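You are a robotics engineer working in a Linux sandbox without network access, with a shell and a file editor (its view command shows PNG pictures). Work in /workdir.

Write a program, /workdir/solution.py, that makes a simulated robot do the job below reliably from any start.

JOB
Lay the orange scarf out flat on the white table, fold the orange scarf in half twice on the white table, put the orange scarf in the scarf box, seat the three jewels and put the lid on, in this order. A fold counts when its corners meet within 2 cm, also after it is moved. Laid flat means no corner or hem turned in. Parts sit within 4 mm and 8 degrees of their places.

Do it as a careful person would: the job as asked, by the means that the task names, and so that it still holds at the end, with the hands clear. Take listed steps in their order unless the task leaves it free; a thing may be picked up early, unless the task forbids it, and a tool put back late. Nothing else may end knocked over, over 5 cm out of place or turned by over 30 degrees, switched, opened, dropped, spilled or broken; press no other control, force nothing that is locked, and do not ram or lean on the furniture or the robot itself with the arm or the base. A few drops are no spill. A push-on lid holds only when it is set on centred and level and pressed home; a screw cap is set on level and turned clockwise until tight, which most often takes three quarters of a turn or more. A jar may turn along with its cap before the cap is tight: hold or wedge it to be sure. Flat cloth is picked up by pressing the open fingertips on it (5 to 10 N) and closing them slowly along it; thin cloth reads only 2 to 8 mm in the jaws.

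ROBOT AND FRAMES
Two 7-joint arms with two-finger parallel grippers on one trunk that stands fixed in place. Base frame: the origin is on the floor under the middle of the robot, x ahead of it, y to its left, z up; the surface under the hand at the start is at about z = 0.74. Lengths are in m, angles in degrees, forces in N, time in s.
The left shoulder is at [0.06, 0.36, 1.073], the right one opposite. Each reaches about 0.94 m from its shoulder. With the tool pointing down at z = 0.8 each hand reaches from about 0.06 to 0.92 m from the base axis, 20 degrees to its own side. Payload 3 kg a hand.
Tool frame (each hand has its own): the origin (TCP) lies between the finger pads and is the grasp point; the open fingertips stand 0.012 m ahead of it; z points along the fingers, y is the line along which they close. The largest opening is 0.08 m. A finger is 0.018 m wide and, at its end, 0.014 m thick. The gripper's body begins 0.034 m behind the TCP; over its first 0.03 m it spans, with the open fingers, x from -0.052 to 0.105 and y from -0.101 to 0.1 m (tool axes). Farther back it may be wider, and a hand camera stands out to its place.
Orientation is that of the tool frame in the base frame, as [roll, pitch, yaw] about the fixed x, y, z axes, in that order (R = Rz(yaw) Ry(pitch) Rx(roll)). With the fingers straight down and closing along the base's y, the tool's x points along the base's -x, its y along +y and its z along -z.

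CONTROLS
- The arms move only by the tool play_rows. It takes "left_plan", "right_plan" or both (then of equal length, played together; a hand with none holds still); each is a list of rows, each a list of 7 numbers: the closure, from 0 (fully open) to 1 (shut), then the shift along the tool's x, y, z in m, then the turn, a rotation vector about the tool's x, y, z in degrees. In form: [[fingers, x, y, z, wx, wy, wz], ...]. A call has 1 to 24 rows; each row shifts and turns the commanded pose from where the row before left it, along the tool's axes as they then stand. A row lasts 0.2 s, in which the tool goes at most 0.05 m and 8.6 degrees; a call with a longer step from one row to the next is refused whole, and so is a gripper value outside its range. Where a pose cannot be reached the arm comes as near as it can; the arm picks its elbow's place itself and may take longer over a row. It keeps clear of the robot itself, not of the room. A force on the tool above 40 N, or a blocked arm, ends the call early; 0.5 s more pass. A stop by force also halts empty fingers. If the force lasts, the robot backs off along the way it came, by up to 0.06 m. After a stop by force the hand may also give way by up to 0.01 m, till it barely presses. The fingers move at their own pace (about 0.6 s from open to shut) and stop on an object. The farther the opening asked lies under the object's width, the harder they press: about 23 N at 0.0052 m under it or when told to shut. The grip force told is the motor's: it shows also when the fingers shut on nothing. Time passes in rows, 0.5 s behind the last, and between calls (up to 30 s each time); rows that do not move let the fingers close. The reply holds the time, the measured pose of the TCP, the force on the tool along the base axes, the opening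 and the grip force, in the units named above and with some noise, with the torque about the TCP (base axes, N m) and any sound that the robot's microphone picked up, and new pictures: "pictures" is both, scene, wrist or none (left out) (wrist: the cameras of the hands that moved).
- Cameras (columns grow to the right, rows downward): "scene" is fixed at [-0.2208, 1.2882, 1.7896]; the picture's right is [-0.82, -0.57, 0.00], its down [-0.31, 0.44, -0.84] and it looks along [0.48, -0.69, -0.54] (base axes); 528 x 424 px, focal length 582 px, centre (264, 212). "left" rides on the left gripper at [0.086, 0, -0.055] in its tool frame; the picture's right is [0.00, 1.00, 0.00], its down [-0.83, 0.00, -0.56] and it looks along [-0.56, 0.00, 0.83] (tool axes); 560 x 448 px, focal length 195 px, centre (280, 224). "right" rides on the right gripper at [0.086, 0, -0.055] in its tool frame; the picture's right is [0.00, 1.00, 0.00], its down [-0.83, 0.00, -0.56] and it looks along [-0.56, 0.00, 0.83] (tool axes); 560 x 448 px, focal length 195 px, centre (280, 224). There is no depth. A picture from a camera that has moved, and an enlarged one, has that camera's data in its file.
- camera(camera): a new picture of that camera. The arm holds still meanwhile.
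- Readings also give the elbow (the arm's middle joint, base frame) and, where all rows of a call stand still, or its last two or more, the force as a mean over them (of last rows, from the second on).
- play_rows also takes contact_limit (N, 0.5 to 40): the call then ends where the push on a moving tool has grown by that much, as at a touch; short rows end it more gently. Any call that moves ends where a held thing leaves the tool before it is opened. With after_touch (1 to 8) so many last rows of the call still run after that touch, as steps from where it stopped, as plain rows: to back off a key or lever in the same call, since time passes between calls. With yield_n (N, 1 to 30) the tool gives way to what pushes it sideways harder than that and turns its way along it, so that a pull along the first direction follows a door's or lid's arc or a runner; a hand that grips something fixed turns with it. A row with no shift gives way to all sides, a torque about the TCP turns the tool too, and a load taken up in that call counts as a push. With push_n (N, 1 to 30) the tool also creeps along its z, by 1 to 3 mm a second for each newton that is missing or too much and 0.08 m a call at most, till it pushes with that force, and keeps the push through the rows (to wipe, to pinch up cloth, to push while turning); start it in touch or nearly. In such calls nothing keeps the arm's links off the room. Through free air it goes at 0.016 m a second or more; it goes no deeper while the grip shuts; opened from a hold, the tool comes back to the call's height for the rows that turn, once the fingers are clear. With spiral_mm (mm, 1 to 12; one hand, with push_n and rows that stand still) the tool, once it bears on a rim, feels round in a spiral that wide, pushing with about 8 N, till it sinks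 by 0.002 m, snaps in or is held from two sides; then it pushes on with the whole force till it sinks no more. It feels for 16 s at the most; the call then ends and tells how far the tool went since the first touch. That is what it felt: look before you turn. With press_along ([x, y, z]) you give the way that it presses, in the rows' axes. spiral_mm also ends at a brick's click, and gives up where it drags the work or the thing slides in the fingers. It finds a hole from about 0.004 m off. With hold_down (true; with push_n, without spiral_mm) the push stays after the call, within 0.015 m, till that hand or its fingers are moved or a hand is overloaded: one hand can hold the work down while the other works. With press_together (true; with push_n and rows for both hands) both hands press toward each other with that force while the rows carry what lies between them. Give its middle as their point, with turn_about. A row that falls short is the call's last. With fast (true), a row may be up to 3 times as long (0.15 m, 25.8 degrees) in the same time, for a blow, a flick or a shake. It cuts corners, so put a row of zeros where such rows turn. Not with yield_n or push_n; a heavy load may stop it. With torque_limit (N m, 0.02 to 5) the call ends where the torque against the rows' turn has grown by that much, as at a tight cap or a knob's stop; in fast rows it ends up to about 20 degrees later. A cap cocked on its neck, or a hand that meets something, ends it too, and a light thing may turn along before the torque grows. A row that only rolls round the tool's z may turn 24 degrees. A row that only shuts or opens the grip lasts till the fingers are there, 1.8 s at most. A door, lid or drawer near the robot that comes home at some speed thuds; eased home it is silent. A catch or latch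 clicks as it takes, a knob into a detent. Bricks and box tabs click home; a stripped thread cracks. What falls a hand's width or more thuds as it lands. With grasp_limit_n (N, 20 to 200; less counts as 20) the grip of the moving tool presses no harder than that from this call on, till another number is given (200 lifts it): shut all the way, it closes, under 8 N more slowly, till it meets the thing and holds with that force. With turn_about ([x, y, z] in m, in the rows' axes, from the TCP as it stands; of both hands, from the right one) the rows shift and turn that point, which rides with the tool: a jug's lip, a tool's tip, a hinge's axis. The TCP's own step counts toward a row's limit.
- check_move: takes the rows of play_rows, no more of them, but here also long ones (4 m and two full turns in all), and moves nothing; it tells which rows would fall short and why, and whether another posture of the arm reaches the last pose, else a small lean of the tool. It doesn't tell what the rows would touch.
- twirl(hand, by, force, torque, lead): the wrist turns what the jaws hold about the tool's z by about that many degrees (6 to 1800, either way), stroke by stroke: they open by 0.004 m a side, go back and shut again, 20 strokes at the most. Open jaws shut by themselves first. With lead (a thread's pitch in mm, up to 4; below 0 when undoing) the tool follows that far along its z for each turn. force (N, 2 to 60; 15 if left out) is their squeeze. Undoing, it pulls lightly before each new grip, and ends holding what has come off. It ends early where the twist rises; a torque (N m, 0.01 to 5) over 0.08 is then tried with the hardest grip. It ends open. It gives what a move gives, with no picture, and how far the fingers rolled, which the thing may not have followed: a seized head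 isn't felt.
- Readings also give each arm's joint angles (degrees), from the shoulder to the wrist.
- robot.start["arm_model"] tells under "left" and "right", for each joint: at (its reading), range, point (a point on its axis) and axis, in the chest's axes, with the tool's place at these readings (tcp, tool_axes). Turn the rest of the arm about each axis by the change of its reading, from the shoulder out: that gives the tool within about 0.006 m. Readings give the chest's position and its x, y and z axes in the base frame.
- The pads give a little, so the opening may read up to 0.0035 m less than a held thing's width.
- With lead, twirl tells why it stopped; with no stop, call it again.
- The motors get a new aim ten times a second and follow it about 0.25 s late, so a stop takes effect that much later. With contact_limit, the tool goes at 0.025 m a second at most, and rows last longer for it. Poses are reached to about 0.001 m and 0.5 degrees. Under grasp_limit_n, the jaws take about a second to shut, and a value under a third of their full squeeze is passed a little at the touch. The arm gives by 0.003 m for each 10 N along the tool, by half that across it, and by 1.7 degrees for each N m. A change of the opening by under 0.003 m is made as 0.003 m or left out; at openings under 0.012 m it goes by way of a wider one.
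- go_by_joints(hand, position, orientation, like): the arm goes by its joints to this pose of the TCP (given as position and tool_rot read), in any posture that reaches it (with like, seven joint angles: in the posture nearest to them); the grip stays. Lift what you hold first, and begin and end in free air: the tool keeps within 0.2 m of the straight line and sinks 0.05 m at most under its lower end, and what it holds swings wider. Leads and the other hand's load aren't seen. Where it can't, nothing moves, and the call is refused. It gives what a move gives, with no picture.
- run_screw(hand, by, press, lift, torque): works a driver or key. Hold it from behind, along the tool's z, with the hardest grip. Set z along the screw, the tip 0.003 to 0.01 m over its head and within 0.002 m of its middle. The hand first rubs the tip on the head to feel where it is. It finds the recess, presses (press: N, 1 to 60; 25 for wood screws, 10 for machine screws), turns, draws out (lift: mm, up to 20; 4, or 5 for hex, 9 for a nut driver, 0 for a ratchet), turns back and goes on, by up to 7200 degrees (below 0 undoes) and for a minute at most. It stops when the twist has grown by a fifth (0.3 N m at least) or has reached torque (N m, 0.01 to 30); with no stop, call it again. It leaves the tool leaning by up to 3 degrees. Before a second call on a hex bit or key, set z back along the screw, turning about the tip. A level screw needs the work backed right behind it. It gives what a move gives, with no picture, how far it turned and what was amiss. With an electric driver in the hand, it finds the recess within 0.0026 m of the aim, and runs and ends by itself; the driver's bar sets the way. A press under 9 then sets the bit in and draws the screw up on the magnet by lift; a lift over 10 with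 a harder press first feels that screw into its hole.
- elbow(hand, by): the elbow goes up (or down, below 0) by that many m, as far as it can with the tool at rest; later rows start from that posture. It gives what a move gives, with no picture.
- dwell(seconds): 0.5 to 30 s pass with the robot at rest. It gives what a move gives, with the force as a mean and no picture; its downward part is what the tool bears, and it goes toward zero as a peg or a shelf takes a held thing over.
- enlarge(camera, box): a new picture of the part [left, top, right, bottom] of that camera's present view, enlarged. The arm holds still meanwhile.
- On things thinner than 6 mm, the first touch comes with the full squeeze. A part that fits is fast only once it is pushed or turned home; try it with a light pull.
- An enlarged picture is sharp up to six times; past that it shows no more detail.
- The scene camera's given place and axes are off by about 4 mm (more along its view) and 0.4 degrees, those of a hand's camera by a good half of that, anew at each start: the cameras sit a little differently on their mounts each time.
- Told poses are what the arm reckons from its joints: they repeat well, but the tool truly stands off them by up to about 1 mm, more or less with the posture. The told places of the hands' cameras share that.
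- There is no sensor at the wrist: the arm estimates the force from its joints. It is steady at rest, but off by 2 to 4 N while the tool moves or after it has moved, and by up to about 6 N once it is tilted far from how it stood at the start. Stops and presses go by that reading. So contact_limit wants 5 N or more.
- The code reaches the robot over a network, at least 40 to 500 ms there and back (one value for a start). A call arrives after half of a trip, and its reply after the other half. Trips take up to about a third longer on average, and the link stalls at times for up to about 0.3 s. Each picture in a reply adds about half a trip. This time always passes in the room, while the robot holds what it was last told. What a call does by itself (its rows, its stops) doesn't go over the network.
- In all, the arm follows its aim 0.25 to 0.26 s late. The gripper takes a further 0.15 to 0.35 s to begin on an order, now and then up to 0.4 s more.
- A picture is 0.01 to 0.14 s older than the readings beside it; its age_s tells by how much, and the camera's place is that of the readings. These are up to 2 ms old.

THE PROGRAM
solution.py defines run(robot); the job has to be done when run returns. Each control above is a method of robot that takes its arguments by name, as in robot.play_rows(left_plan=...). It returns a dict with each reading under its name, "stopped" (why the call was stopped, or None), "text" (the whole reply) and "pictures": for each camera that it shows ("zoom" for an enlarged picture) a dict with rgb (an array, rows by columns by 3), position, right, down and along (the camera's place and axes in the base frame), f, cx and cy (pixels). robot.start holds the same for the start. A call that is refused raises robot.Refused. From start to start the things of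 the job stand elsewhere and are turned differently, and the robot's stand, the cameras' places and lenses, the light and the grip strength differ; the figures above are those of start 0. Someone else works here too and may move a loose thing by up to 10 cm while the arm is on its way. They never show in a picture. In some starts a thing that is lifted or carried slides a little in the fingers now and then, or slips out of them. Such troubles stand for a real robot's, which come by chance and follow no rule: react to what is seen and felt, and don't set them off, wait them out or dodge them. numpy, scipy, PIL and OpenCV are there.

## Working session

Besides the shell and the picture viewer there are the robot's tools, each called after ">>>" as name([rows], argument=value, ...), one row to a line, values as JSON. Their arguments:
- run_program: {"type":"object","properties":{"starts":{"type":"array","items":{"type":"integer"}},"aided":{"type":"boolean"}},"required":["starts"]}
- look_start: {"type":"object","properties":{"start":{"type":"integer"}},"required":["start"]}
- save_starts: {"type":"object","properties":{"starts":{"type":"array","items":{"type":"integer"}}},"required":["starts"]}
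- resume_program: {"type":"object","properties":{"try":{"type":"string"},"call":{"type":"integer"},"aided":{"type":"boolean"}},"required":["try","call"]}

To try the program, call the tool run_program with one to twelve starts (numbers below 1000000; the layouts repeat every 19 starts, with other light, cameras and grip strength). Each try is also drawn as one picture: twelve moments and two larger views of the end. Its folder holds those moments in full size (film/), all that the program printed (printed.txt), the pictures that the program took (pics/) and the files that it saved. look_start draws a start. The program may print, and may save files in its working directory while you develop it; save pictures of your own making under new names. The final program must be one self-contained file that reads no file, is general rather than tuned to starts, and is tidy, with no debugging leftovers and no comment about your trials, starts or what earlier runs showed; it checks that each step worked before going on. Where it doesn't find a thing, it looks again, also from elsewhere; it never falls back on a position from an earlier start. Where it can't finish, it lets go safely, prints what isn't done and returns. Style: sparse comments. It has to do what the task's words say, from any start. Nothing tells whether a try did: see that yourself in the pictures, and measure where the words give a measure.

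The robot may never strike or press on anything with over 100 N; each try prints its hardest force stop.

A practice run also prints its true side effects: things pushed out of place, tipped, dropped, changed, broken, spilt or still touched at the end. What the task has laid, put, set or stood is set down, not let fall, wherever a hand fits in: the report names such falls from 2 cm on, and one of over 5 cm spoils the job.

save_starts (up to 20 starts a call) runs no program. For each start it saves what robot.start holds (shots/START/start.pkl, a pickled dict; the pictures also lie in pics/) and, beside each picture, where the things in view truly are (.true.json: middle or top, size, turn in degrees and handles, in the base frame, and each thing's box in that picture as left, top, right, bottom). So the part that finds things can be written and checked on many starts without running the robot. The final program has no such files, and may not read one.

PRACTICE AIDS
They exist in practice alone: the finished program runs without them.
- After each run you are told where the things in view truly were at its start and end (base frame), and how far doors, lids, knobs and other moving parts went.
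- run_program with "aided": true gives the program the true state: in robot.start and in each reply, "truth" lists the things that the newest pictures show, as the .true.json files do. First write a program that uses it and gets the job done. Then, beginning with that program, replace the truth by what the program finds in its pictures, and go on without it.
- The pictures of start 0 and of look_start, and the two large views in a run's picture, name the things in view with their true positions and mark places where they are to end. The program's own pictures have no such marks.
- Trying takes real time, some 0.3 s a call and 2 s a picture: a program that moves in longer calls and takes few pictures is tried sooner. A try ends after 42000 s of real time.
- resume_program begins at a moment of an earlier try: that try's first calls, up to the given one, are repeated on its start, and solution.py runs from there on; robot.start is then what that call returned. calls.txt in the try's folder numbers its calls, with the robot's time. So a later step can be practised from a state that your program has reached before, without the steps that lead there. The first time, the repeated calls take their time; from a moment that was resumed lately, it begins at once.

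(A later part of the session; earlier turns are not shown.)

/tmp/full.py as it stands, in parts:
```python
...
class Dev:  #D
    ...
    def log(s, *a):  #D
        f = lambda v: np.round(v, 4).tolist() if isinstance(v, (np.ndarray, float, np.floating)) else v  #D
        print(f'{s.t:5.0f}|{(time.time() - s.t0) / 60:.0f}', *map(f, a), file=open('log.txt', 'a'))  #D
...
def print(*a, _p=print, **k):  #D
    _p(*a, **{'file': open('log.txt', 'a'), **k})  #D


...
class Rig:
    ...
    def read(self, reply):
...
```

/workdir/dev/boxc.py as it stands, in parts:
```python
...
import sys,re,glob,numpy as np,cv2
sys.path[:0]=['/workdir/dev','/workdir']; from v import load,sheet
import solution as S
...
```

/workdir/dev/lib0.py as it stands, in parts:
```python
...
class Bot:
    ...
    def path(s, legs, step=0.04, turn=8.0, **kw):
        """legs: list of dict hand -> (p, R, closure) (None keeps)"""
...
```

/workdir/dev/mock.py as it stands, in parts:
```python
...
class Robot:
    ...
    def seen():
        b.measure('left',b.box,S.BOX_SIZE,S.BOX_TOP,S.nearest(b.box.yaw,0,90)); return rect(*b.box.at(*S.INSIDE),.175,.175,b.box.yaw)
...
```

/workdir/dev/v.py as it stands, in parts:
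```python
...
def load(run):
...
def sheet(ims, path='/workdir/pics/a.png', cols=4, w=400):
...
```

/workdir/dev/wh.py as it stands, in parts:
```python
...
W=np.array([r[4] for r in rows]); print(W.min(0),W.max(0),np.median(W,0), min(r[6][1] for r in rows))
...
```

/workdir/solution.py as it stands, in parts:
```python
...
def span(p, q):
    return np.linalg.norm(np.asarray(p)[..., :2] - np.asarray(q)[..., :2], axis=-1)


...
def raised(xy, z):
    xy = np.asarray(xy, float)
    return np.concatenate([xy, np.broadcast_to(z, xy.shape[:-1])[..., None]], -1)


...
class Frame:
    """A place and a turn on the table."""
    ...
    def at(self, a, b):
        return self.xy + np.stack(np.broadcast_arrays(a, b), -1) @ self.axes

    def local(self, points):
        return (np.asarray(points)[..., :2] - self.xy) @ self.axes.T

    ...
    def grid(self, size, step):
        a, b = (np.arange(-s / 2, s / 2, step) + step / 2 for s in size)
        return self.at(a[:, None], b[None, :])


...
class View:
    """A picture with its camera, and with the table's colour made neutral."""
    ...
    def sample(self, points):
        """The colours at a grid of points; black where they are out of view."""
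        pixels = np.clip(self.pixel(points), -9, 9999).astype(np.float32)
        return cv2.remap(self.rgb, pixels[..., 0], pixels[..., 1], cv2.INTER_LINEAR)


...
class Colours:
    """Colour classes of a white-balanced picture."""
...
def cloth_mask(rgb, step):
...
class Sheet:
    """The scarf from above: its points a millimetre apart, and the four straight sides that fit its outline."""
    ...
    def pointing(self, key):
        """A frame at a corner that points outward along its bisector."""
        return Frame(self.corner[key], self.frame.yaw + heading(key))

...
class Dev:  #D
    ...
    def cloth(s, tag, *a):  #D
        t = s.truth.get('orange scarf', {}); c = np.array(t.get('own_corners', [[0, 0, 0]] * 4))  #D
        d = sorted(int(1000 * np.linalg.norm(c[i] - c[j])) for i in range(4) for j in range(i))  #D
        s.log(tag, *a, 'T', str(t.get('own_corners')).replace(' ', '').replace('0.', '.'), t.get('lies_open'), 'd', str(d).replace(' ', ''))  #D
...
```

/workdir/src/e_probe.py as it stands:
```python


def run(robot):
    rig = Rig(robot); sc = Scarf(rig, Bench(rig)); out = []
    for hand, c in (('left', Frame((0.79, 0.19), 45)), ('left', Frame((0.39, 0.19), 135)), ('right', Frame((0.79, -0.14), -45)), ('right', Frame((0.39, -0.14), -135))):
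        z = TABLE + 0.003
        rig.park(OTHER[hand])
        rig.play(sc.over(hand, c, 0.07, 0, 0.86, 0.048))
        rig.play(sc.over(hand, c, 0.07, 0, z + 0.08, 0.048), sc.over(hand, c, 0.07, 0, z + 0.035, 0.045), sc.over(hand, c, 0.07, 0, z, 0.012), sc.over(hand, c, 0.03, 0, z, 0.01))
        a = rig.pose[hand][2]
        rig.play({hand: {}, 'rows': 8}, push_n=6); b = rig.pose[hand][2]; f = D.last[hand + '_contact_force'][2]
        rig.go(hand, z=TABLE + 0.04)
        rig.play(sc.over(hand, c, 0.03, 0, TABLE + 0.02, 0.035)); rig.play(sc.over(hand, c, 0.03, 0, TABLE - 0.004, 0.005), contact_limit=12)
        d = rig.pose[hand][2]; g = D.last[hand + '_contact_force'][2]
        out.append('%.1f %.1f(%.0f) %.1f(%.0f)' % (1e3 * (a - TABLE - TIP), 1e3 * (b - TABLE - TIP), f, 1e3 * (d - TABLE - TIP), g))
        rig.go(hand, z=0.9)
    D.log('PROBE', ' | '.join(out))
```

>>> run_program(starts=[142,9,28,47,66,85,104,123], aided=true)

```text
start 142: the program ran to its end; ended at 58 s after 30 calls; force stops 1, the hardest at 40 N; side effects: none; picture: runs/049_start142/film.png
truly, at the start (base frame, m): orange scarf middle [0.586, 0.075, 0.762], its own corners [[0.602, 0.199, 0.741], [0.679, 0.111, 0.741], [0.544, 0.047, 0.765], [0.608, 0.141, 0.78]], 19% lying open; white table top [0.635, 0.09, 0.74], turned 0.0 degrees; scarf box inside top [0.599, 0.387, 0.744], turned 5.0 degrees; scarf box middle [0.626, 0.389, 0.763], turned -85.0 degrees; scarf box lid middle [0.661, -0.293, 0.761], turned 94.0 degrees; scarf ring middle [0.509, 0.12, 0.752], turned -118.0 degrees; round brooch middle [0.478, -0.457, 0.749], turned -90.0 degrees; square brooch middle [0.647, 0.023, 0.749], turned 83.0 degrees
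truly, at the end (base frame, m): orange scarf middle [0.586, 0.075, 0.762], its own corners [[0.602, 0.199, 0.741], [0.679, 0.111, 0.741], [0.544, 0.047, 0.765], [0.608, 0.141, 0.78]], 19% lying open; scarf box inside top [0.599, 0.387, 0.744], turned 5.0 degrees; scarf box middle [0.626, 0.389, 0.763], turned -85.0 degrees; scarf box lid middle [0.661, -0.293, 0.761], turned 94.0 degrees; scarf ring middle [0.509, 0.12, 0.752], turned -118.0 degrees; round brooch middle [0.478, -0.457, 0.749], turned -90.0 degrees; square brooch middle [0.647, 0.023, 0.749], turned 83.0 degrees

start 9: the program ran to its end; ended at 62 s after 30 calls; force stops 2, the hardest at 40 N; side effects: none; picture: runs/049_start9/film.png
truly, at the start (base frame, m): orange scarf middle [0.586, 0.075, 0.762], its own corners [[0.602, 0.199, 0.741], [0.679, 0.111, 0.741], [0.544, 0.047, 0.765], [0.608, 0.141, 0.78]], 19% lying open; white table top [0.635, 0.09, 0.74], turned 0.0 degrees; scarf box inside top [0.599, 0.387, 0.744], turned 5.0 degrees; scarf box middle [0.626, 0.389, 0.763], turned -85.0 degrees; scarf box lid middle [0.661, -0.293, 0.761], turned 94.0 degrees; scarf ring middle [0.509, 0.12, 0.752], turned -118.0 degrees; round brooch middle [0.478, -0.457, 0.749], turned -90.0 degrees; square brooch middle [0.647, 0.023, 0.749], turned 83.0 degrees
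truly, at the end (base frame, m): orange scarf middle [0.586, 0.075, 0.762], its own corners [[0.602, 0.199, 0.741], [0.679, 0.111, 0.741], [0.544, 0.047, 0.765], [0.608, 0.141, 0.78]], 19% lying open; scarf box inside top [0.599, 0.387, 0.744], turned 5.0 degrees; scarf box middle [0.626, 0.389, 0.763], turned -85.0 degrees; scarf box lid middle [0.661, -0.293, 0.761], turned 94.0 degrees; scarf ring middle [0.509, 0.12, 0.752], turned -118.0 degrees

start 28: the program ran to its end; ended at 61 s after 30 calls; force stops 1, the hardest at 40 N; side effects: none; picture: runs/049_start28/film.png
truly, at the start (base frame, m): orange scarf middle [0.586, 0.075, 0.762], its own corners [[0.602, 0.199, 0.741], [0.679, 0.111, 0.741], [0.544, 0.047, 0.765], [0.608, 0.141, 0.78]], 19% lying open; scarf box inside top [0.599, 0.387, 0.744], turned 5.0 degrees; scarf box middle [0.626, 0.389, 0.763], turned -85.0 degrees; scarf box lid middle [0.661, -0.293, 0.761], turned 94.0 degrees; scarf ring middle [0.509, 0.12, 0.752], turned -118.0 degrees; round brooch middle [0.478, -0.457, 0.749], turned -90.0 degrees; square brooch middle [0.647, 0.023, 0.749], turned 83.0 degrees
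truly, at the end (base frame, m): orange scarf middle [0.586, 0.075, 0.762], its own corners [[0.602, 0.199, 0.741], [0.679, 0.111, 0.741], [0.544, 0.047, 0.765], [0.608, 0.141, 0.78]], 19% lying open; scarf box inside top [0.599, 0.387, 0.744], turned 5.0 degrees; scarf box middle [0.626, 0.389, 0.763], turned -85.0 degrees; scarf box lid middle [0.661, -0.293, 0.761], turned 94.0 degrees; scarf ring middle [0.509, 0.12, 0.752], turned -118.0 degrees; square brooch middle [0.647, 0.023, 0.749], turned 83.0 degrees

start 47: the program ran to its end; ended at 57 s after 30 calls; force stops 1, the hardest at 40 N; side effects: none; picture: runs/049_start47/film.png
truly, at the start (base frame, m): orange scarf middle [0.586, 0.075, 0.762], its own corners [[0.602, 0.199, 0.741], [0.679, 0.111, 0.741], [0.544, 0.047, 0.765], [0.608, 0.141, 0.78]], 19% lying open; scarf box inside top [0.599, 0.387, 0.744], turned 5.0 degrees; scarf box middle [0.626, 0.389, 0.763], turned -85.0 degrees; scarf box lid middle [0.661, -0.293, 0.761], turned 94.0 degrees; scarf ring middle [0.509, 0.12, 0.752], turned -118.0 degrees; round brooch middle [0.478, -0.457, 0.749], turned -90.0 degrees; square brooch middle [0.647, 0.023, 0.749], turned 83.0 degrees
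truly, at the end (base frame, m): orange scarf middle [0.586, 0.075, 0.762], its own corners [[0.602, 0.199, 0.741], [0.679, 0.111, 0.741], [0.544, 0.047, 0.765], [0.608, 0.141, 0.78]], 19% lying open; scarf box inside top [0.599, 0.387, 0.744], turned 5.0 degrees; scarf box middle [0.626, 0.389, 0.763], turned -85.0 degrees; scarf box lid middle [0.661, -0.293, 0.761], turned 94.0 degrees; scarf ring middle [0.509, 0.12, 0.752], turned -118.0 degrees

start 66: the program ran to its end; ended at 59 s after 30 calls; force stops 2, the hardest at 40 N; side effects: none; picture: runs/049_start66/film.png
truly, at the start (base frame, m): orange scarf middle [0.586, 0.075, 0.762], its own corners [[0.602, 0.199, 0.741], [0.679, 0.111, 0.741], [0.544, 0.047, 0.765], [0.608, 0.141, 0.78]], 19% lying open; scarf box inside top [0.599, 0.387, 0.744], turned 5.0 degrees; scarf box middle [0.626, 0.389, 0.763], turned -85.0 degrees; scarf box lid middle [0.661, -0.293, 0.761], turned 94.0 degrees; scarf ring middle [0.509, 0.12, 0.752], turned -118.0 degrees; round brooch middle [0.478, -0.457, 0.749], turned -90.0 degrees; square brooch middle [0.647, 0.023, 0.749], turned 83.0 degrees
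truly, at the end (base frame, m): orange scarf middle [0.586, 0.075, 0.762], its own corners [[0.602, 0.199, 0.741], [0.679, 0.111, 0.741], [0.544, 0.047, 0.765], [0.608, 0.141, 0.78]], 19% lying open; scarf box inside top [0.599, 0.387, 0.744], turned 5.0 degrees; scarf box middle [0.626, 0.389, 0.763], turned -85.0 degrees; scarf box lid middle [0.661, -0.293, 0.761], turned 94.0 degrees; scarf ring middle [0.509, 0.12, 0.752], turned -118.0 degrees; round brooch middle [0.478, -0.457, 0.749], turned -90.0 degrees; square brooch middle [0.647, 0.023, 0.749], turned 83.0 degrees

start 85: the program ran to its end; ended at 63 s after 30 calls; force stops 1, the hardest at 40 N; side effects: none; picture: runs/049_start85/film.png
truly, at the start (base frame, m): orange scarf middle [0.586, 0.075, 0.762], its own corners [[0.602, 0.199, 0.741], [0.679, 0.111, 0.741], [0.544, 0.047, 0.765], [0.608, 0.141, 0.78]], 19% lying open; scarf box inside top [0.599, 0.387, 0.744], turned 5.0 degrees; scarf box middle [0.626, 0.389, 0.763], turned -85.0 degrees; scarf box lid middle [0.661, -0.293, 0.761], turned 94.0 degrees; scarf ring middle [0.509, 0.12, 0.752], turned -118.0 degrees; round brooch middle [0.478, -0.457, 0.749], turned -90.0 degrees; square brooch middle [0.647, 0.023, 0.749], turned 83.0 degrees
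truly, at the end (base frame, m): orange scarf middle [0.586, 0.075, 0.762], its own corners [[0.602, 0.199, 0.741], [0.679, 0.111, 0.741], [0.544, 0.047, 0.765], [0.608, 0.141, 0.78]], 19% lying open; scarf box inside top [0.599, 0.387, 0.744], turned 5.0 degrees; scarf box middle [0.626, 0.389, 0.763], turned -85.0 degrees; scarf box lid middle [0.661, -0.293, 0.761], turned 94.0 degrees; scarf ring middle [0.509, 0.12, 0.752], turned -118.0 degrees; round brooch middle [0.478, -0.457, 0.749], turned -90.0 degrees; square brooch middle [0.647, 0.023, 0.749], turned 83.0 degrees

start 104: the program ran to its end; ended at 56 s after 30 calls; force stops 0; side effects: none; picture: runs/049_start104/film.png
truly, at the start (base frame, m): orange scarf middle [0.586, 0.075, 0.762], its own corners [[0.602, 0.199, 0.741], [0.679, 0.111, 0.741], [0.544, 0.047, 0.765], [0.608, 0.141, 0.78]], 19% lying open; white table top [0.635, 0.09, 0.74], turned 0.0 degrees; scarf box inside top [0.599, 0.387, 0.744], turned 5.0 degrees; scarf box middle [0.626, 0.389, 0.763], turned -85.0 degrees; scarf box lid middle [0.661, -0.293, 0.761], turned 94.0 degrees; scarf ring middle [0.509, 0.12, 0.752], turned -118.0 degrees; round brooch middle [0.478, -0.457, 0.749], turned -90.0 degrees; square brooch middle [0.647, 0.023, 0.749], turned 83.0 degrees
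truly, at the end (base frame, m): orange scarf middle [0.586, 0.075, 0.762], its own corners [[0.602, 0.199, 0.741], [0.679, 0.111, 0.741], [0.544, 0.047, 0.765], [0.608, 0.141, 0.78]], 19% lying open; white table top [0.635, 0.09, 0.74], turned 0.0 degrees; scarf box inside top [0.599, 0.387, 0.744], turned 5.0 degrees; scarf box middle [0.626, 0.389, 0.763], turned -85.0 degrees; scarf box lid middle [0.661, -0.293, 0.761], turned 94.0 degrees; scarf ring middle [0.509, 0.12, 0.752], turned -118.0 degrees; round brooch middle [0.478, -0.457, 0.749], turned -90.0 degrees; square brooch middle [0.647, 0.023, 0.749], turned 83.0 degrees

start 123: the program ran to its end; ended at 63 s after 30 calls; force stops 2, the hardest at 40 N; side effects: none; picture: runs/049_start123/film.png
truly, at the start (base frame, m): orange scarf middle [0.586, 0.075, 0.762], its own corners [[0.602, 0.199, 0.741], [0.679, 0.111, 0.741], [0.544, 0.047, 0.765], [0.608, 0.141, 0.78]], 19% lying open; white table top [0.635, 0.09, 0.74], turned 0.0 degrees; scarf box inside top [0.599, 0.387, 0.744], turned 5.0 degrees; scarf box middle [0.626, 0.389, 0.763], turned -85.0 degrees; scarf box lid middle [0.661, -0.293, 0.761], turned 94.0 degrees; scarf ring middle [0.509, 0.12, 0.752], turned -118.0 degrees; round brooch middle [0.478, -0.457, 0.749], turned -90.0 degrees; square brooch middle [0.647, 0.023, 0.749], turned 83.0 degrees
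truly, at the end (base frame, m): orange scarf middle [0.586, 0.075, 0.762], its own corners [[0.602, 0.199, 0.741], [0.679, 0.111, 0.741], [0.544, 0.047, 0.765], [0.608, 0.141, 0.78]], 19% lying open; white table top [0.635, 0.09, 0.74], turned 0.0 degrees; scarf box inside top [0.599, 0.387, 0.744], turned 5.0 degrees; scarf box middle [0.626, 0.389, 0.763], turned -85.0 degrees; scarf box lid middle [0.661, -0.293, 0.761], turned 94.0 degrees; scarf ring middle [0.509, 0.12, 0.752], turned -118.0 degrees; round brooch middle [0.478, -0.457, 0.749], turned -90.0 degrees; square brooch middle [0.647, 0.023, 0.749], turned 83.0 degrees
```

```bash
cd /workdir && grep -H PROBE runs/049_start*/log.txt | sed 's/runs.049_//; s/.log.txt.*PROBE//'
```

```text
start104 2.7 0.6(5) 0.4(1) | 3.2 0.3(7) 0.2(2) | 3.4 0.4(6) 0.5(7) | 3.7 0.3(8) 0.5(1)
start123 2.6 1.0(6) 0.7(8) | 3.1 0.5(4) 1.0(1) | 2.5 0.4(5) 0.4(8) | 2.5 0.1(8) 0.2(-0)
start142 2.9 2.0(6) 2.1(-1) | 3.5 1.4(8) 1.5(-0) | 3.8 0.4(6) 0.4(9) | 3.4 0.3(7) 0.5(1)
start28 4.1 0.4(7) 0.5(8) | 3.8 0.2(7) 0.3(1) | 1.9 1.1(7) 1.2(-0) | 3.8 0.8(7) 0.8(-0)
start47 2.6 0.7(7) 0.6(7) | 3.6 0.6(8) 0.7(1) | 2.3 -0.4(6) -0.2(9) | 3.7 0.0(7) 0.1(0)
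start66 2.8 0.2(6) 0.1(-0) | 3.9 0.2(8) 0.5(-1) | 2.1 0.4(7) 0.4(8) | 2.9 0.6(6) 0.6(0)
start85 2.3 -0.3(5) -0.4(7) | 2.6 0.1(0) -0.1(2) | 2.8 0.1(6) 0.2(7) | 3.8 0.4(5) 0.1(2)
start9 2.8 0.2(6) 0.4(9) | 3.2 0.7(-0) 0.2(-0) | 2.4 -0.3(7) -0.3(6) | 3.2 0.1(6) 0.0(2)
```

```bash
cd /workdir && rm src/e_probe.py && python3 dev/s.py 048 139 'watch|TROUBLE|overhang|scooped|OOR|reach|wiped' 175 5 | tail -22;  python3 dev/s.py 048 143 'watch|TROUBLE|overhang|scooped|wiped' 120 5 | head -12; python3 - <<'EOF'
import glob,pickle,numpy as np
for k in (140,141,143,144,146,147,148,149,150):
    f=open(f'/workdir/runs/048_start{k}/log.pkl','rb'); last=None; out=[]
    while True:
        try: p=pickle.load(f)
        except Exception: break
        t=p['truth'].get('scarf box')
        if not t: continue
        c=np.array(t['centre'][:2])
        if last is not None and np.linalg.norm(c-last[0])>.0012: out.append(f"{last[1]}>{p['tag']}@{p['t']:.0f} {np.linalg.norm(c-last[0])*1e3:.1f}")
        last=(c,p['tag'])
    print(k,out)
EOF
```

```text
1018|137 watch .936 sides [352,303,347,364] miss [3,1,13,18] -1 .91 d [261,329,344,354,422,482]
1018|137 overhang [.0245,.0185]
1038|139 scooped -.005 1 [.0032,.0018] .91 d [254,329,339,349,413,479]
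1054|142 [R hand OOR: row 1 (row 1: joint 6 at its end; short by .007 m and .0 degrees)]
Trying again: a hand did not reach its pose.
1054|142 TROUBLE a hand did not reach its pose [lay_flat,lay_again,slip_out,play] {L: [.4,.181,.773,-82.991,.365,34.799],R: [.406,-.142,.775,89.731,.122,-34.7]} {L: .0199,R: .
1084|144 watch 1.0 sides [351,349,351,352] miss [4,3,31,5] 0 .97 d [295,300,343,352,412,493]
1104|148 wiped R (1,-1) [.3,.3,2.0]
1129|150 wiped L (1,1) [-2.4,.1,4.5]
1137|150 watch 1.006 sides [356,351,350,352] miss [4,3,38,3] 1 .97 d [298,299,349,353,415,495]
1156|152 watch .999 sides [356,348,349,348] miss [2,4,39,3] 0 .97 d [299,299,347,355,417,495]
1156|152 overhang [.0225,.0215]
1176|153 scooped -.005 1 [.0021,.0021] .96 d [296,300,345,351,415,491]
1205|156 watch 1.01 sides [353,351,351,351] miss [3,2,29,4] 0 .96 d [298,308,347,353,420,497]
1227|161 wiped R (1,-1) [-.2,.9,-.8]
1256|164 wiped L (1,1) [-1.9,1.4,6.0]
1265|165 watch .995 sides [353,353,348,343] miss [1,4,36,1] 2 .97 d [300,303,344,349,406,502]
1282|166 watch 1.009 sides [356,351,351,351] miss [1,3,38,3] 0 .99 d [300,302,350,355,415,500]
1282|166 overhang [.0215,.0195]
1305|167 scooped -.005 1 [.0018,.0024] .98 d [297,303,349,352,415,497]
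1330|171 watch 1.015 sides [356,354,351,354] miss [3,3,31,3] 0 1.0 d [299,309,349,354,418,502]
1352|173 wiped R (1,-1) [-1.7,1.8,.3]
== 143
64|4 watch .243 sides [265,157,243,114] miss [3,9,38,5] -21 .21 d [88,92,112,133,171,187]
177|30 watch .848 sides [330,335,275,357] miss [14,6,0,15] 1 .81 d [256,270,304,348,414,415]
199|33 wiped L (-1,1) [-1.1,-.1,4.4]
226|36 wiped R (-1,-1) [-1.9,.6,5.4]
235|37 watch .92 sides [333,344,305,359] miss [7,3,3,16] -3 .89 d [313,322,331,352,455,477]
250|38 watch .92 sides [315,342,321,351] miss [3,0,7,8] -2 .89 d [310,331,339,353,458,484]
250|38 overhang [.0185,.0225]
272|39 scooped -.005 1 [.0018,.0021] .89 d [308,326,340,351,452,484]
301|43 watch .949 sides [306,351,339,355] miss [3,0,5,4] -2 .92 d [306,340,350,356,461,493]
420|61 watch .701 sides [194,310,334,366] miss [4,1,11,12] 5 .67 d [169,202,276,322,355,371]
537|80 watch .722 sides [278,314,240,361] miss [5,6,0,6] 1 .7 d [209,221,334,352,362,442]
140 ['pack>measure@642 1.4', 'measure>measure@649 3.2', 'insert>insert@683 1.4', 'insert>insert@783 2.2']
141 ['measure>measure@785 1.4']
143 ['insert>insert@1195 2.0']
144 []
146 ['insert>press_home@877 2.2']
147 []
148 ['measure>measure@922 2.2']
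149 []
150 ['measure>measure@685 2.2', 'insert>insert@709 2.8', 'insert>press_home@718 3.6', 'close_look>insert@740 1.4']
```

```bash
cd /workdir && cat > dev/tops.py <<'EOF'
# tops.py run start:t,t;start:t : the work area from above (robot at the bottom), true corners marked
import sys; sys.path[:0]=['/workdir/dev','/workdir']
import numpy as np,cv2
from v import load,sheet
import solution as S
ims=[]; kw={k:int(v) for k,v in (a.split('=') for a in sys.argv[3:])}
for part in sys.argv[2].split(';'):
  k,ts=part.split(':'); P=load(f'{sys.argv[1]}_start{k}')
  for t in map(float,ts.split(',')):
    p=[p for p in P if p['t']<=t+.6 and p['tag']=='outline'][-1]; v=S.View(p['pic'],p['white'],p['mount'])
    F=S.Frame(p['pose']['left'][:2]+(.09,0)); im=np.clip(v.sample(S.raised(F.grid((.48,.6),.001),.742)),0,255).astype(np.uint8)[::-1,::-1].copy()
    for q in p['truth'].get('orange scarf',{}).get('own_corners',[]):
        u=((.24,.3)-F.local(q))*1000; cv2.circle(im,(int(u[1]),int(u[0])),4,(0,0,255),1); cv2.putText(im,str(round((q[2]-.74)*1000)),(int(u[1])+5,int(u[0])),0,.5,(0,0,200),1)
    ims.append((im,f"{k} {p['t']:.0f}"))
sheet(ims,**kw)
EOF
python3 dev/tops.py 048 "139:1018,1084,1137,1205,1330;143:177,250,301;139:393,497,613;146:216" cols=4 w=450
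```

```text
(no output)
```

View /workdir/pics/a.png

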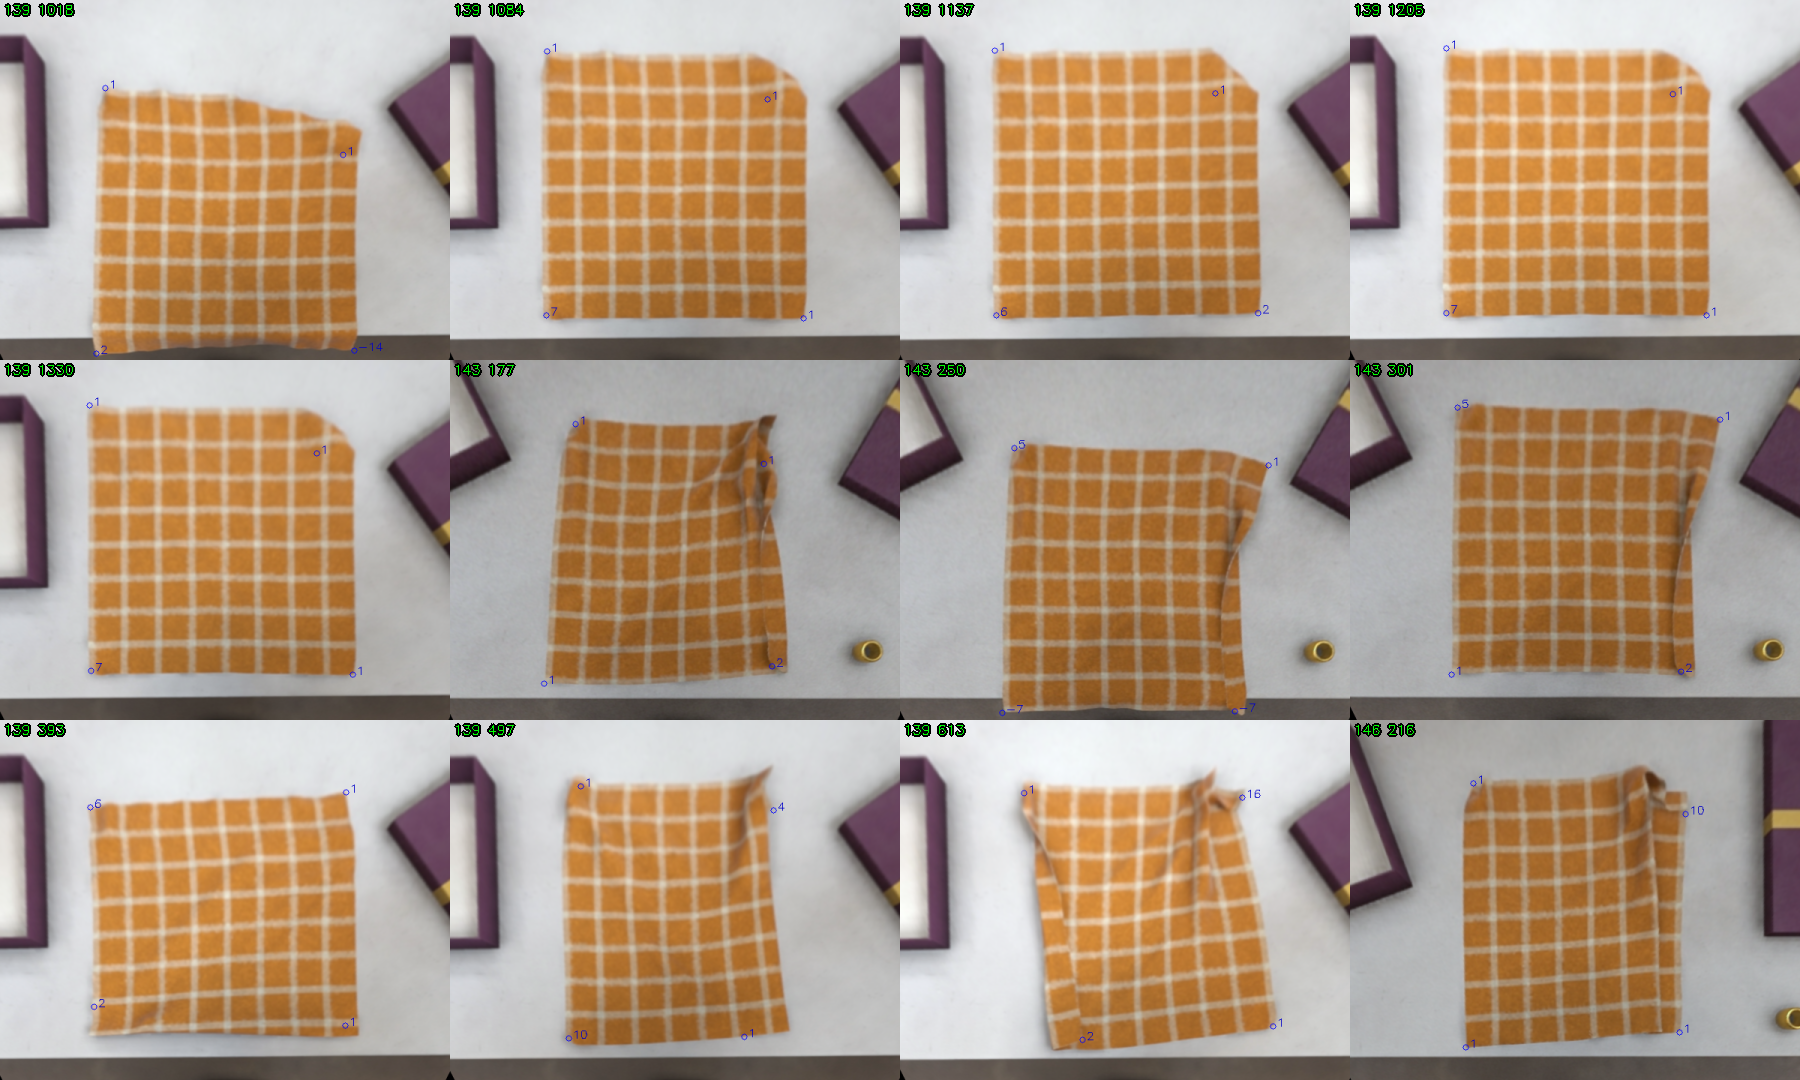

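```bash
cd /workdir && cat > dev/tab.py <<'EOF'
import sys,re,glob,numpy as np
def C(l):
    m=re.search(r' T (\[\[.*?\]\])',l); return np.array(eval(m.group(1))) if m else None
R={1:[],2:[]}
for run in sys.argv[1].split(','):
  for d in sorted(glob.glob(f'/workdir/runs/{run}_start*'),key=lambda d:int(d.split('start')[-1])):
    L=open(d+'/log.txt').read().split('\n'); edge=float([l for l in L if ' work ' in l][0].split()[-1])
    for i,l in enumerate(L):
        if ' placed ' not in l: continue
        sc=[x for x in L[:i] if ' scooped ' in x][-1]; n=int(sc.split()[3]); xs=float(sc.split()[2])
        oh=eval([x for x in L[:i] if ' overhang ' in x][-1].split('overhang')[1]); w0=C([x for x in L[:i] if ' watch ' in x][-1]); w1=C([x for x in L[i:] if ' watch ' in x][0])
        far={h:[x for x in L[:i] if f' far {h}' in x][-1] for h in('left','right')}
        tips=np.array(eval(re.search(r'placed (\[\[.*?\]\])',l)[1])); cp=C(l); short={'047':.024}.get(run,{1:.0215,2:.018}[n])
        o=np.argsort(w0[:,0]); near,fa=o[:2],o[2:]
        row=[]
        if n==1:
            for s,h in ((1,'left'),(-1,'right')):
                a=near[np.argmax(s*w0[near,1])]; b=fa[np.argmax(s*w0[fa,1])]; j=(1-s)//2
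                est=np.mean([eval(x) for x in re.findall(r'\[[-\d., ]+\]',far[h].split(' T ')[0])],0)
                row.append((oh[j],edge+.35-w0[b,0],est[0]-cp[b,0],np.linalg.norm(cp[a,[0,2]]-tips[j,[0,2]]),w1[a,0]-w1[b,0]-(.024-short),xs))
        else:
            j=0; est=np.mean([eval(x) for x in re.findall(r'\[[-\d., ]+\]',far['left'].split(' T ')[0])],0)
            row.append((oh[0],edge+.35-w0[fa,0].mean(),est[0]-cp[fa,0].max(),np.linalg.norm(cp[near][:,[0,2]]-tips[0,[0,2]],axis=1).mean(),w1[near,0].mean()-w1[fa,0].mean()-(.024-short),xs))
        R[n]+=row
        if n==2: print(d.split('/')[-1],n,(np.array(row)*1000).round().astype(int).tolist())
for n in R:
    A=np.array(R[n])*1000; print(n,len(A),'cols: overhang, 350-far, est err, tab, result, x'); print(' mean',A.mean(0).round(1),'sd',A.std(0).round(1),'corr with result',np.corrcoef(A[:,:5].T)[4].round(2))
EOF
python3 dev/tab.py 047,048
```

```text
047_start127 2 [[16, 20, -2, 10, -3, -5]]
047_start128 2 [[14, 17, 0, 14, 0, -5]]
047_start129 2 [[18, 16, -16, 68, -85, -5]]
047_start129 2 [[14, 17, -2, 10, -6, -5]]
047_start131 2 [[18, 23, 2, 13, 1, -5]]
047_start132 2 [[16, 17, 1, 17, 5, -5]]
047_start133 2 [[18, 18, 0, 12, -8, -5]]
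047_start133 2 [[20, 20, -1, 12, -8, -5]]
047_start134 2 [[18, 18, 1, 12, 1, -5]]
047_start135 2 [[20, 13, 0, 7, -9, -5]]
047_start136 2 [[18, 20, -1, 12, -3, -5]]
047_start137 2 [[18, 21, 0, 14, 1, -5]]
047_start138 2 [[18, 20, -1, 12, -2, -5]]
048_start140 2 [[12, 17, -1, 7, -7, -5]]
048_start141 2 [[16, 16, -3, 12, -6, -5]]
048_start143 2 [[16, 18, 1, 7, -6, -5]]
048_start144 2 [[12, 15, 0, 5, -4, -5]]
048_start145 2 [[10, 18, -2, 2, -14, -5]]
048_start146 2 [[16, 15, 2, 10, -3, -5]]
048_start147 2 [[14, 14, -2, 6, -9, -5]]
048_start148 2 [[18, 17, -2, 7, -8, -5]]
048_start149 2 [[16, 16, 0, 9, -1, -5]]
048_start150 2 [[14, 16, -1, 8, -2, -5]]
1 46 cols: overhang, 350-far, est err, tab, result, x
 mean [20.1 19.  -0.7 18.1 -2.7 -5. ] sd [2.9 4.7 4.2 3.7 6.  0. ] corr with result [-0.22  0.6   0.83  0.42  1.  ]
2 23 cols: overhang, 350-far, est err, tab, result, x
 mean [15.9 17.7 -1.2 12.5 -7.6 -5. ] sd [ 2.4  2.5  3.4 12.4 17.   0. ] corr with result [-0.07  0.19  0.95 -0.88  1.  ]
```

```bash
cd /workdir && cat > dev/opt4.py <<'EOF'
import sys,re,glob,numpy as np,itertools
def C(l):
    m=re.search(r' T (\[\[.*?\]\])',l); return np.array(eval(m.group(1))) if m else None
for run in sys.argv[1].split(','):
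  Q=[]
  for d in sorted(glob.glob(f'/workdir/runs/{run}_start*'),key=lambda d:int(d.split('start')[-1])):
    L=open(d+'/log.txt').read().split('\n'); w=[i for i,l in enumerate(L) if ' way ' in l]
    if not w: continue
    i=w[-1]; way=float(L[i].split(' way ')[1].split()[0]); pk=[l for l in L[i:] if ' packed ' in l and C(l) is not None]
    if not pk: continue
    pl=[j for j in range(i) if ' placed ' in L[j]]; flat=[C(l) for l in L[:pl[-2]] if ' watch ' in l][-1]; m=flat[:,:2].mean(0)
    order=[int(np.argmax((flat[:,:2]-m)@k)) for k in ((1,-1),(-1,-1),(-1,1),(1,1))]
    a=np.radians(way-45); A=np.array([[np.cos(a),np.sin(a),0],[-np.sin(a),np.cos(a),0],[0,0,1]]); p=C(pk[-1])[order]@A.T*1000; Q.append(p-p[0])
  Q=np.array(Q); print(run,'z',Q[:,:,2].round().astype(int).tolist())
  def mx(s):
    P=Q.copy(); P[:,1:3,1]+=s[0]; P[:,2:,0]+=s[1]; P[:,2:,1]+=s[2]
    return np.linalg.norm(P[:,:,None]-P[:,None],axis=-1).max((1,2))
  best=sorted(itertools.product(range(-3,7),range(-3,11),range(-3,7)),key=lambda s:(mx(s)**4).mean())[:3]
  print(' now',mx((0,0,0)).round(),*[f'\n {s} {mx(s).round()}' for s in best])
EOF
python3 dev/opt4.py 047,048
```

```text
047 z [[0, 1, 5, 6], [0, 1, 4, 8], [0, 4, 4, 8], [0, 4, 6, 5], [0, 4, 4, 18], [0, 2, 3, 11], [0, -1, 0, 8], [0, 1, 3, 5]]
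 now [12. 12. 22. 16. 24. 19. 15. 15.] 
 (2, 10, -2) [13. 13. 13. 10. 19. 17. 11.  9.] 
 (1, 10, -2) [13. 13. 13. 10. 19. 17. 11.  9.] 
 (2, 9, -2) [12. 12. 14. 10. 20. 17. 11.  9.]
048 z [[0, 1, 1, 3], [0, 1, 7, 7], [0, 2, 4, 6], [0, 1, 5, 11], [0, 1, 2, 12], [0, 1, 4, 5], [0, 0, 2, 16], [0, 0, 6, 14], [0, 1, 1, 6], [0, 3, 2, 4]]
 now [10. 15. 12. 14. 21. 10. 20. 17. 13. 10.] 
 (1, 4, 1) [ 9. 13. 10. 17. 18. 10. 18. 15. 12. 14.] 
 (2, 3, 1) [ 8. 12.  9. 17. 18. 10. 18. 15. 12. 13.] 
 (1, 3, 1) [ 9. 12. 10. 16. 18. 10. 18. 15. 12. 13.]
```

```bash
cd /workdir && python3 - <<'EOF'
import sys,re,glob,numpy as np
def C(l):
    m=re.search(r' T (\[\[.*?\]\])',l); return np.array(eval(m.group(1))) if m else None
for run in ('047','048'):
  for d in sorted(glob.glob(f'/workdir/runs/{run}_start*'),key=lambda d:int(d.split('start')[-1])):
    L=open(d+'/log.txt').read().split('\n'); w=[i for i,l in enumerate(L) if ' way ' in l]
    if not w or not [l for l in L[w[-1]:] if ' packed ' in l]: continue
    pl=[j for j in range(w[-1]) if ' placed ' in L[j]]; j0=[j for j in range(pl[-2]) if ' watch ' in L[j]][-2]; flat=C(L[j0]); m=flat[:,:2].mean(0)
    k=int(np.argmax((flat[:,:2]-m)@(1,1)))
    print(d[-3:],' '.join(f"{l.split()[1][:2]}{(C(l)[k,2]-.74)*1000:.0f}" for l in L[j0:] if re.search(' (watch|packed|placed) ',l) and C(l) is not None))
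EOF
python3 dev/boxc.py 048 144,145,147,148 'packed' cols=4 w=366
```

```text
127 wa4 wa4 pl3 wa3 wa2 wa-3 pl30 wa6 wa6 wa2 pa11 pa11
128 wa3 wa4 pl4 wa3 wa2 wa-12 pl33 wa8 wa8 wa6 pa14 pa13
131 wa8 wa8 pl7 wa6 wa5 wa-1 pl34 wa6 wa5 wa4 pa15 pa13
134 wa3 wa3 pl3 wa1 wa1 wa-7 pl31 wa6 wa6 wa5 pa14 pa10
135 wa1 wa1 pl1 wa0 wa0 wa1 pl20 wa15 wa18 wa17 pa23 pa23
136 wa2 wa2 pl2 wa1 wa1 wa-11 pl28 wa11 wa11 wa10 pa16 pa16
137 wa1 wa1 pl1 wa1 wa1 wa-13 pl34 wa12 wa12 wa9 pa18 pa18
138 wa10 wa10 pl11 wa12 wa9 wa6 pl33 wa6 wa5 wa1 pa10 pa10
140 wa12 wa11 pl10 wa11 wa10 wa10 pl29 wa3 wa3 wa0 pa8 pa8
141 wa9 wa9 pl9 wa5 wa3 wa1 pl33 wa8 wa8 wa7 pa12 pa12
143 wa10 wa10 pl10 wa10 wa8 wa7 pl28 wa3 wa2 wa0 pa11 pa11
144 wa1 wa1 pl1 wa1 wa1 wa-2 pl25 wa8 wa8 wa7 pa15 pa16
145 wa1 wa1 pl1 wa1 wa1 wa-1 pl24 wa9 wa8 wa7 pa17 pa17
146 wa5 wa5 pl5 wa5 wa4 wa-2 pl30 wa4 wa4 wa3 pa10 pa10
147 wa1 wa1 pl1 wa1 wa1 wa-2 pl26 wa14 wa14 wa13 pa23 pa22
148 wa1 wa1 pl1 wa1 wa1 wa0 pl22 wa13 wa11 wa11 pa20 pa19
149 wa1 wa1 pl1 wa1 wa1 wa-10 pl30 wa5 wa5 wa5 pa11 pa11
150 wa7 wa7 pl7 wa6 wa4 wa5 pl29 wa5 wa5 wa3 pa9 pa9
```

View /workdir/pics/a.png

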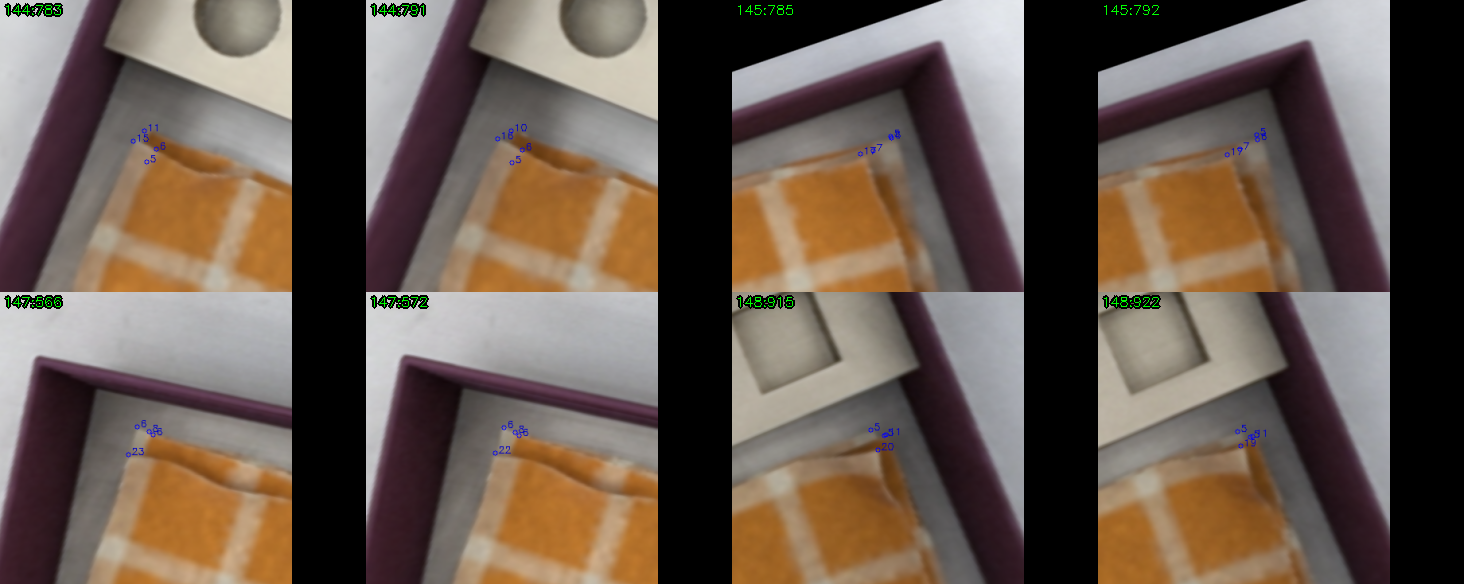

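```bash
cd /workdir && cat > dev/pale.py <<'EOF'
import sys,glob,pickle; sys.path[:0]=['/workdir/dev','/workdir']
import numpy as np,cv2
from v import load
import solution as S
out=[]
for run in ('047','048'):
  for d in sorted(glob.glob(f'/workdir/runs/{run}_start*')):
    for p in load(d.split('/')[-1]):
        t=p['truth'].get('orange scarf',{})
        if p['tag']!='outline' or t.get('lies_open',0)<.92 or p['hand']!='left': continue
        c=np.array(t['own_corners'])
        if c[:,2].min()<.7395: continue
        v=S.View(p['pic'],p['white'],p['mount']); edge=p['pose']['left'][0]-.12
        grid=S.Frame((edge+.23,p['pose']['left'][1])).grid((.54,.8),.001); rgb=v.sample(S.raised(grid,.742))
        beyond,red=grid[...,0]<edge+.003,rgb[...,0]; rgb[beyond&(red<1.5*rgb[...,2])&(red<1.4*np.median(red[beyond]))]=0
        out.append((d[-3:],p['t'],edge,grid[0,0],rgb.astype(np.float16),c))
pickle.dump(out,open('/tmp/pale.pkl','wb')); print(len(out))
EOF
python3 dev/pale.py && python3 - <<'EOF'
import sys,pickle; sys.path[:0]=['/workdir']
import numpy as np, solution as S
D=pickle.load(open('/tmp/pale.pkl','rb')); seen=set()
for k,t,edge,o,rgb,c in D:
    rgb=rgb.astype(np.float32); grid=o+np.stack(np.mgrid[:rgb.shape[0],:rgb.shape[1]],-1)*.001
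    sh=S.Sheet(grid[S.cloth_mask(rgb,.001)]); W=S.Colours(rgb).warmth
    for key in sh.CORNERS:
        q=c[np.argmin(S.span(c,sh.corner[key]))]; m=sh.missing[key]; disp=S.span(q,sh.corner[key])
        if .0065<m<.02 and (k,key) not in seen:
            seen.add((k,key)); F=sh.pointing(key); w=[W[tuple(((F.at(-b,0)-o)*1000).round().astype(int))] for b in (-.01,-.004,0,.003,.006,.009,.012,.016)]
            print(k,int(t),key,'miss %.0f disp %.0f z%.0f'%(m*1e3,disp*1e3,(q[2]-.74)*1e3),(np.array(w)*100).round().astype(int).tolist())
EOF
```

```text
61
127 319 (1, -1) miss 7 disp 3 z3 [1, 2, 4, 8, 14, 21, 33, 56]
128 304 (1, -1) miss 7 disp 5 z1 [-1, 0, 2, 7, 14, 22, 30, 46]
131 387 (-1, -1) miss 19 disp 32 z17 [1, 0, 2, 2, 1, 1, 1, 1]
132 364 (1, 1) miss 10 disp 23 z8 [1, 1, 0, 1, 2, 7, 23, 58]
133 446 (-1, -1) miss 9 disp 12 z8 [0, -2, -2, -1, 0, 11, 45, 72]
133 446 (1, 1) miss 13 disp 14 z2 [0, 0, 0, 0, 0, 2, 11, 35]
133 1227 (1, -1) miss 8 disp 5 z2 [0, -1, 0, 4, 12, 20, 31, 42]
134 334 (1, -1) miss 9 disp 11 z1 [-1, -1, 0, 0, 2, 15, 38, 59]
135 650 (1, -1) miss 13 disp 6 z1 [-1, -1, -1, 0, 2, 6, 13, 29]
135 650 (1, 1) miss 17 disp 27 z0 [1, 1, 0, 0, 0, 0, 0, 5]
136 342 (1, -1) miss 8 disp 10 z1 [-2, -2, -3, -2, 4, 22, 51, 65]
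137 850 (1, 1) miss 7 disp 3 z1 [0, 0, 2, 5, 12, 23, 38, 56]
138 734 (1, 1) miss 17 disp 25 z7 [4, 2, 2, 3, 3, 3, 3, 9]
140 382 (1, -1) miss 8 disp 7 z1 [-1, -1, -1, 0, 6, 29, 53, 64]
142 439 (1, -1) miss 10 disp 9 z1 [-1, -1, -1, -1, 3, 12, 25, 48]
142 767 (-1, 1) miss 14 disp 11 z6 [-2, -3, -3, -3, -2, -2, 8, 27]
142 767 (-1, -1) miss 7 disp 6 z1 [-2, -3, -2, -2, 6, 28, 33, 42]
142 767 (1, 1) miss 7 disp 25 z1 [0, 1, 1, 2, 7, 24, 61, 73]
143 837 (1, -1) miss 12 disp 10 z1 [0, -1, -2, -1, 0, 4, 17, 28]
144 494 (1, -1) miss 9 disp 5 z1 [0, 1, 1, 2, 9, 17, 28, 40]
144 494 (1, 1) miss 13 disp 18 z2 [0, 0, 0, 0, -1, 2, 12, 41]
145 498 (1, -1) miss 7 disp 7 z1 [0, 1, 1, 4, 11, 25, 49, 67]
145 498 (1, 1) miss 15 disp 16 z1 [1, 1, 1, 1, 1, 1, 2, 12]
146 454 (1, -1) miss 7 disp 2 z1 [0, 1, 1, 7, 15, 22, 30, 49]
146 454 (1, 1) miss 7 disp 8 z5 [2, 1, 1, 2, 7, 19, 37, 54]
147 304 (1, 1) miss 8 disp 9 z1 [0, 1, 1, 1, 4, 19, 40, 59]
147 359 (1, -1) miss 7 disp 3 z3 [1, 1, 4, 8, 13, 19, 28, 51]
148 548 (-1, -1) miss 9 disp 11 z18 [-1, -2, -1, -1, 0, 5, 43, 70]
148 548 (1, -1) miss 12 disp 58 z1 [0, 0, 0, 0, 1, 5, 13, 26]
148 616 (1, 1) miss 14 disp 17 z1 [0, -1, -1, -1, -1, 1, 5, 25]
149 482 (1, 1) miss 8 disp 11 z1 [1, 1, 1, 2, 3, 12, 27, 45]
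149 552 (-1, 1) miss 7 disp 1 z1 [-1, -1, 3, 10, 12, 18, 38, 68]
150 356 (-1, 1) miss 7 disp 3 z1 [-1, 0, 0, 6, 15, 27, 40, 64]
```

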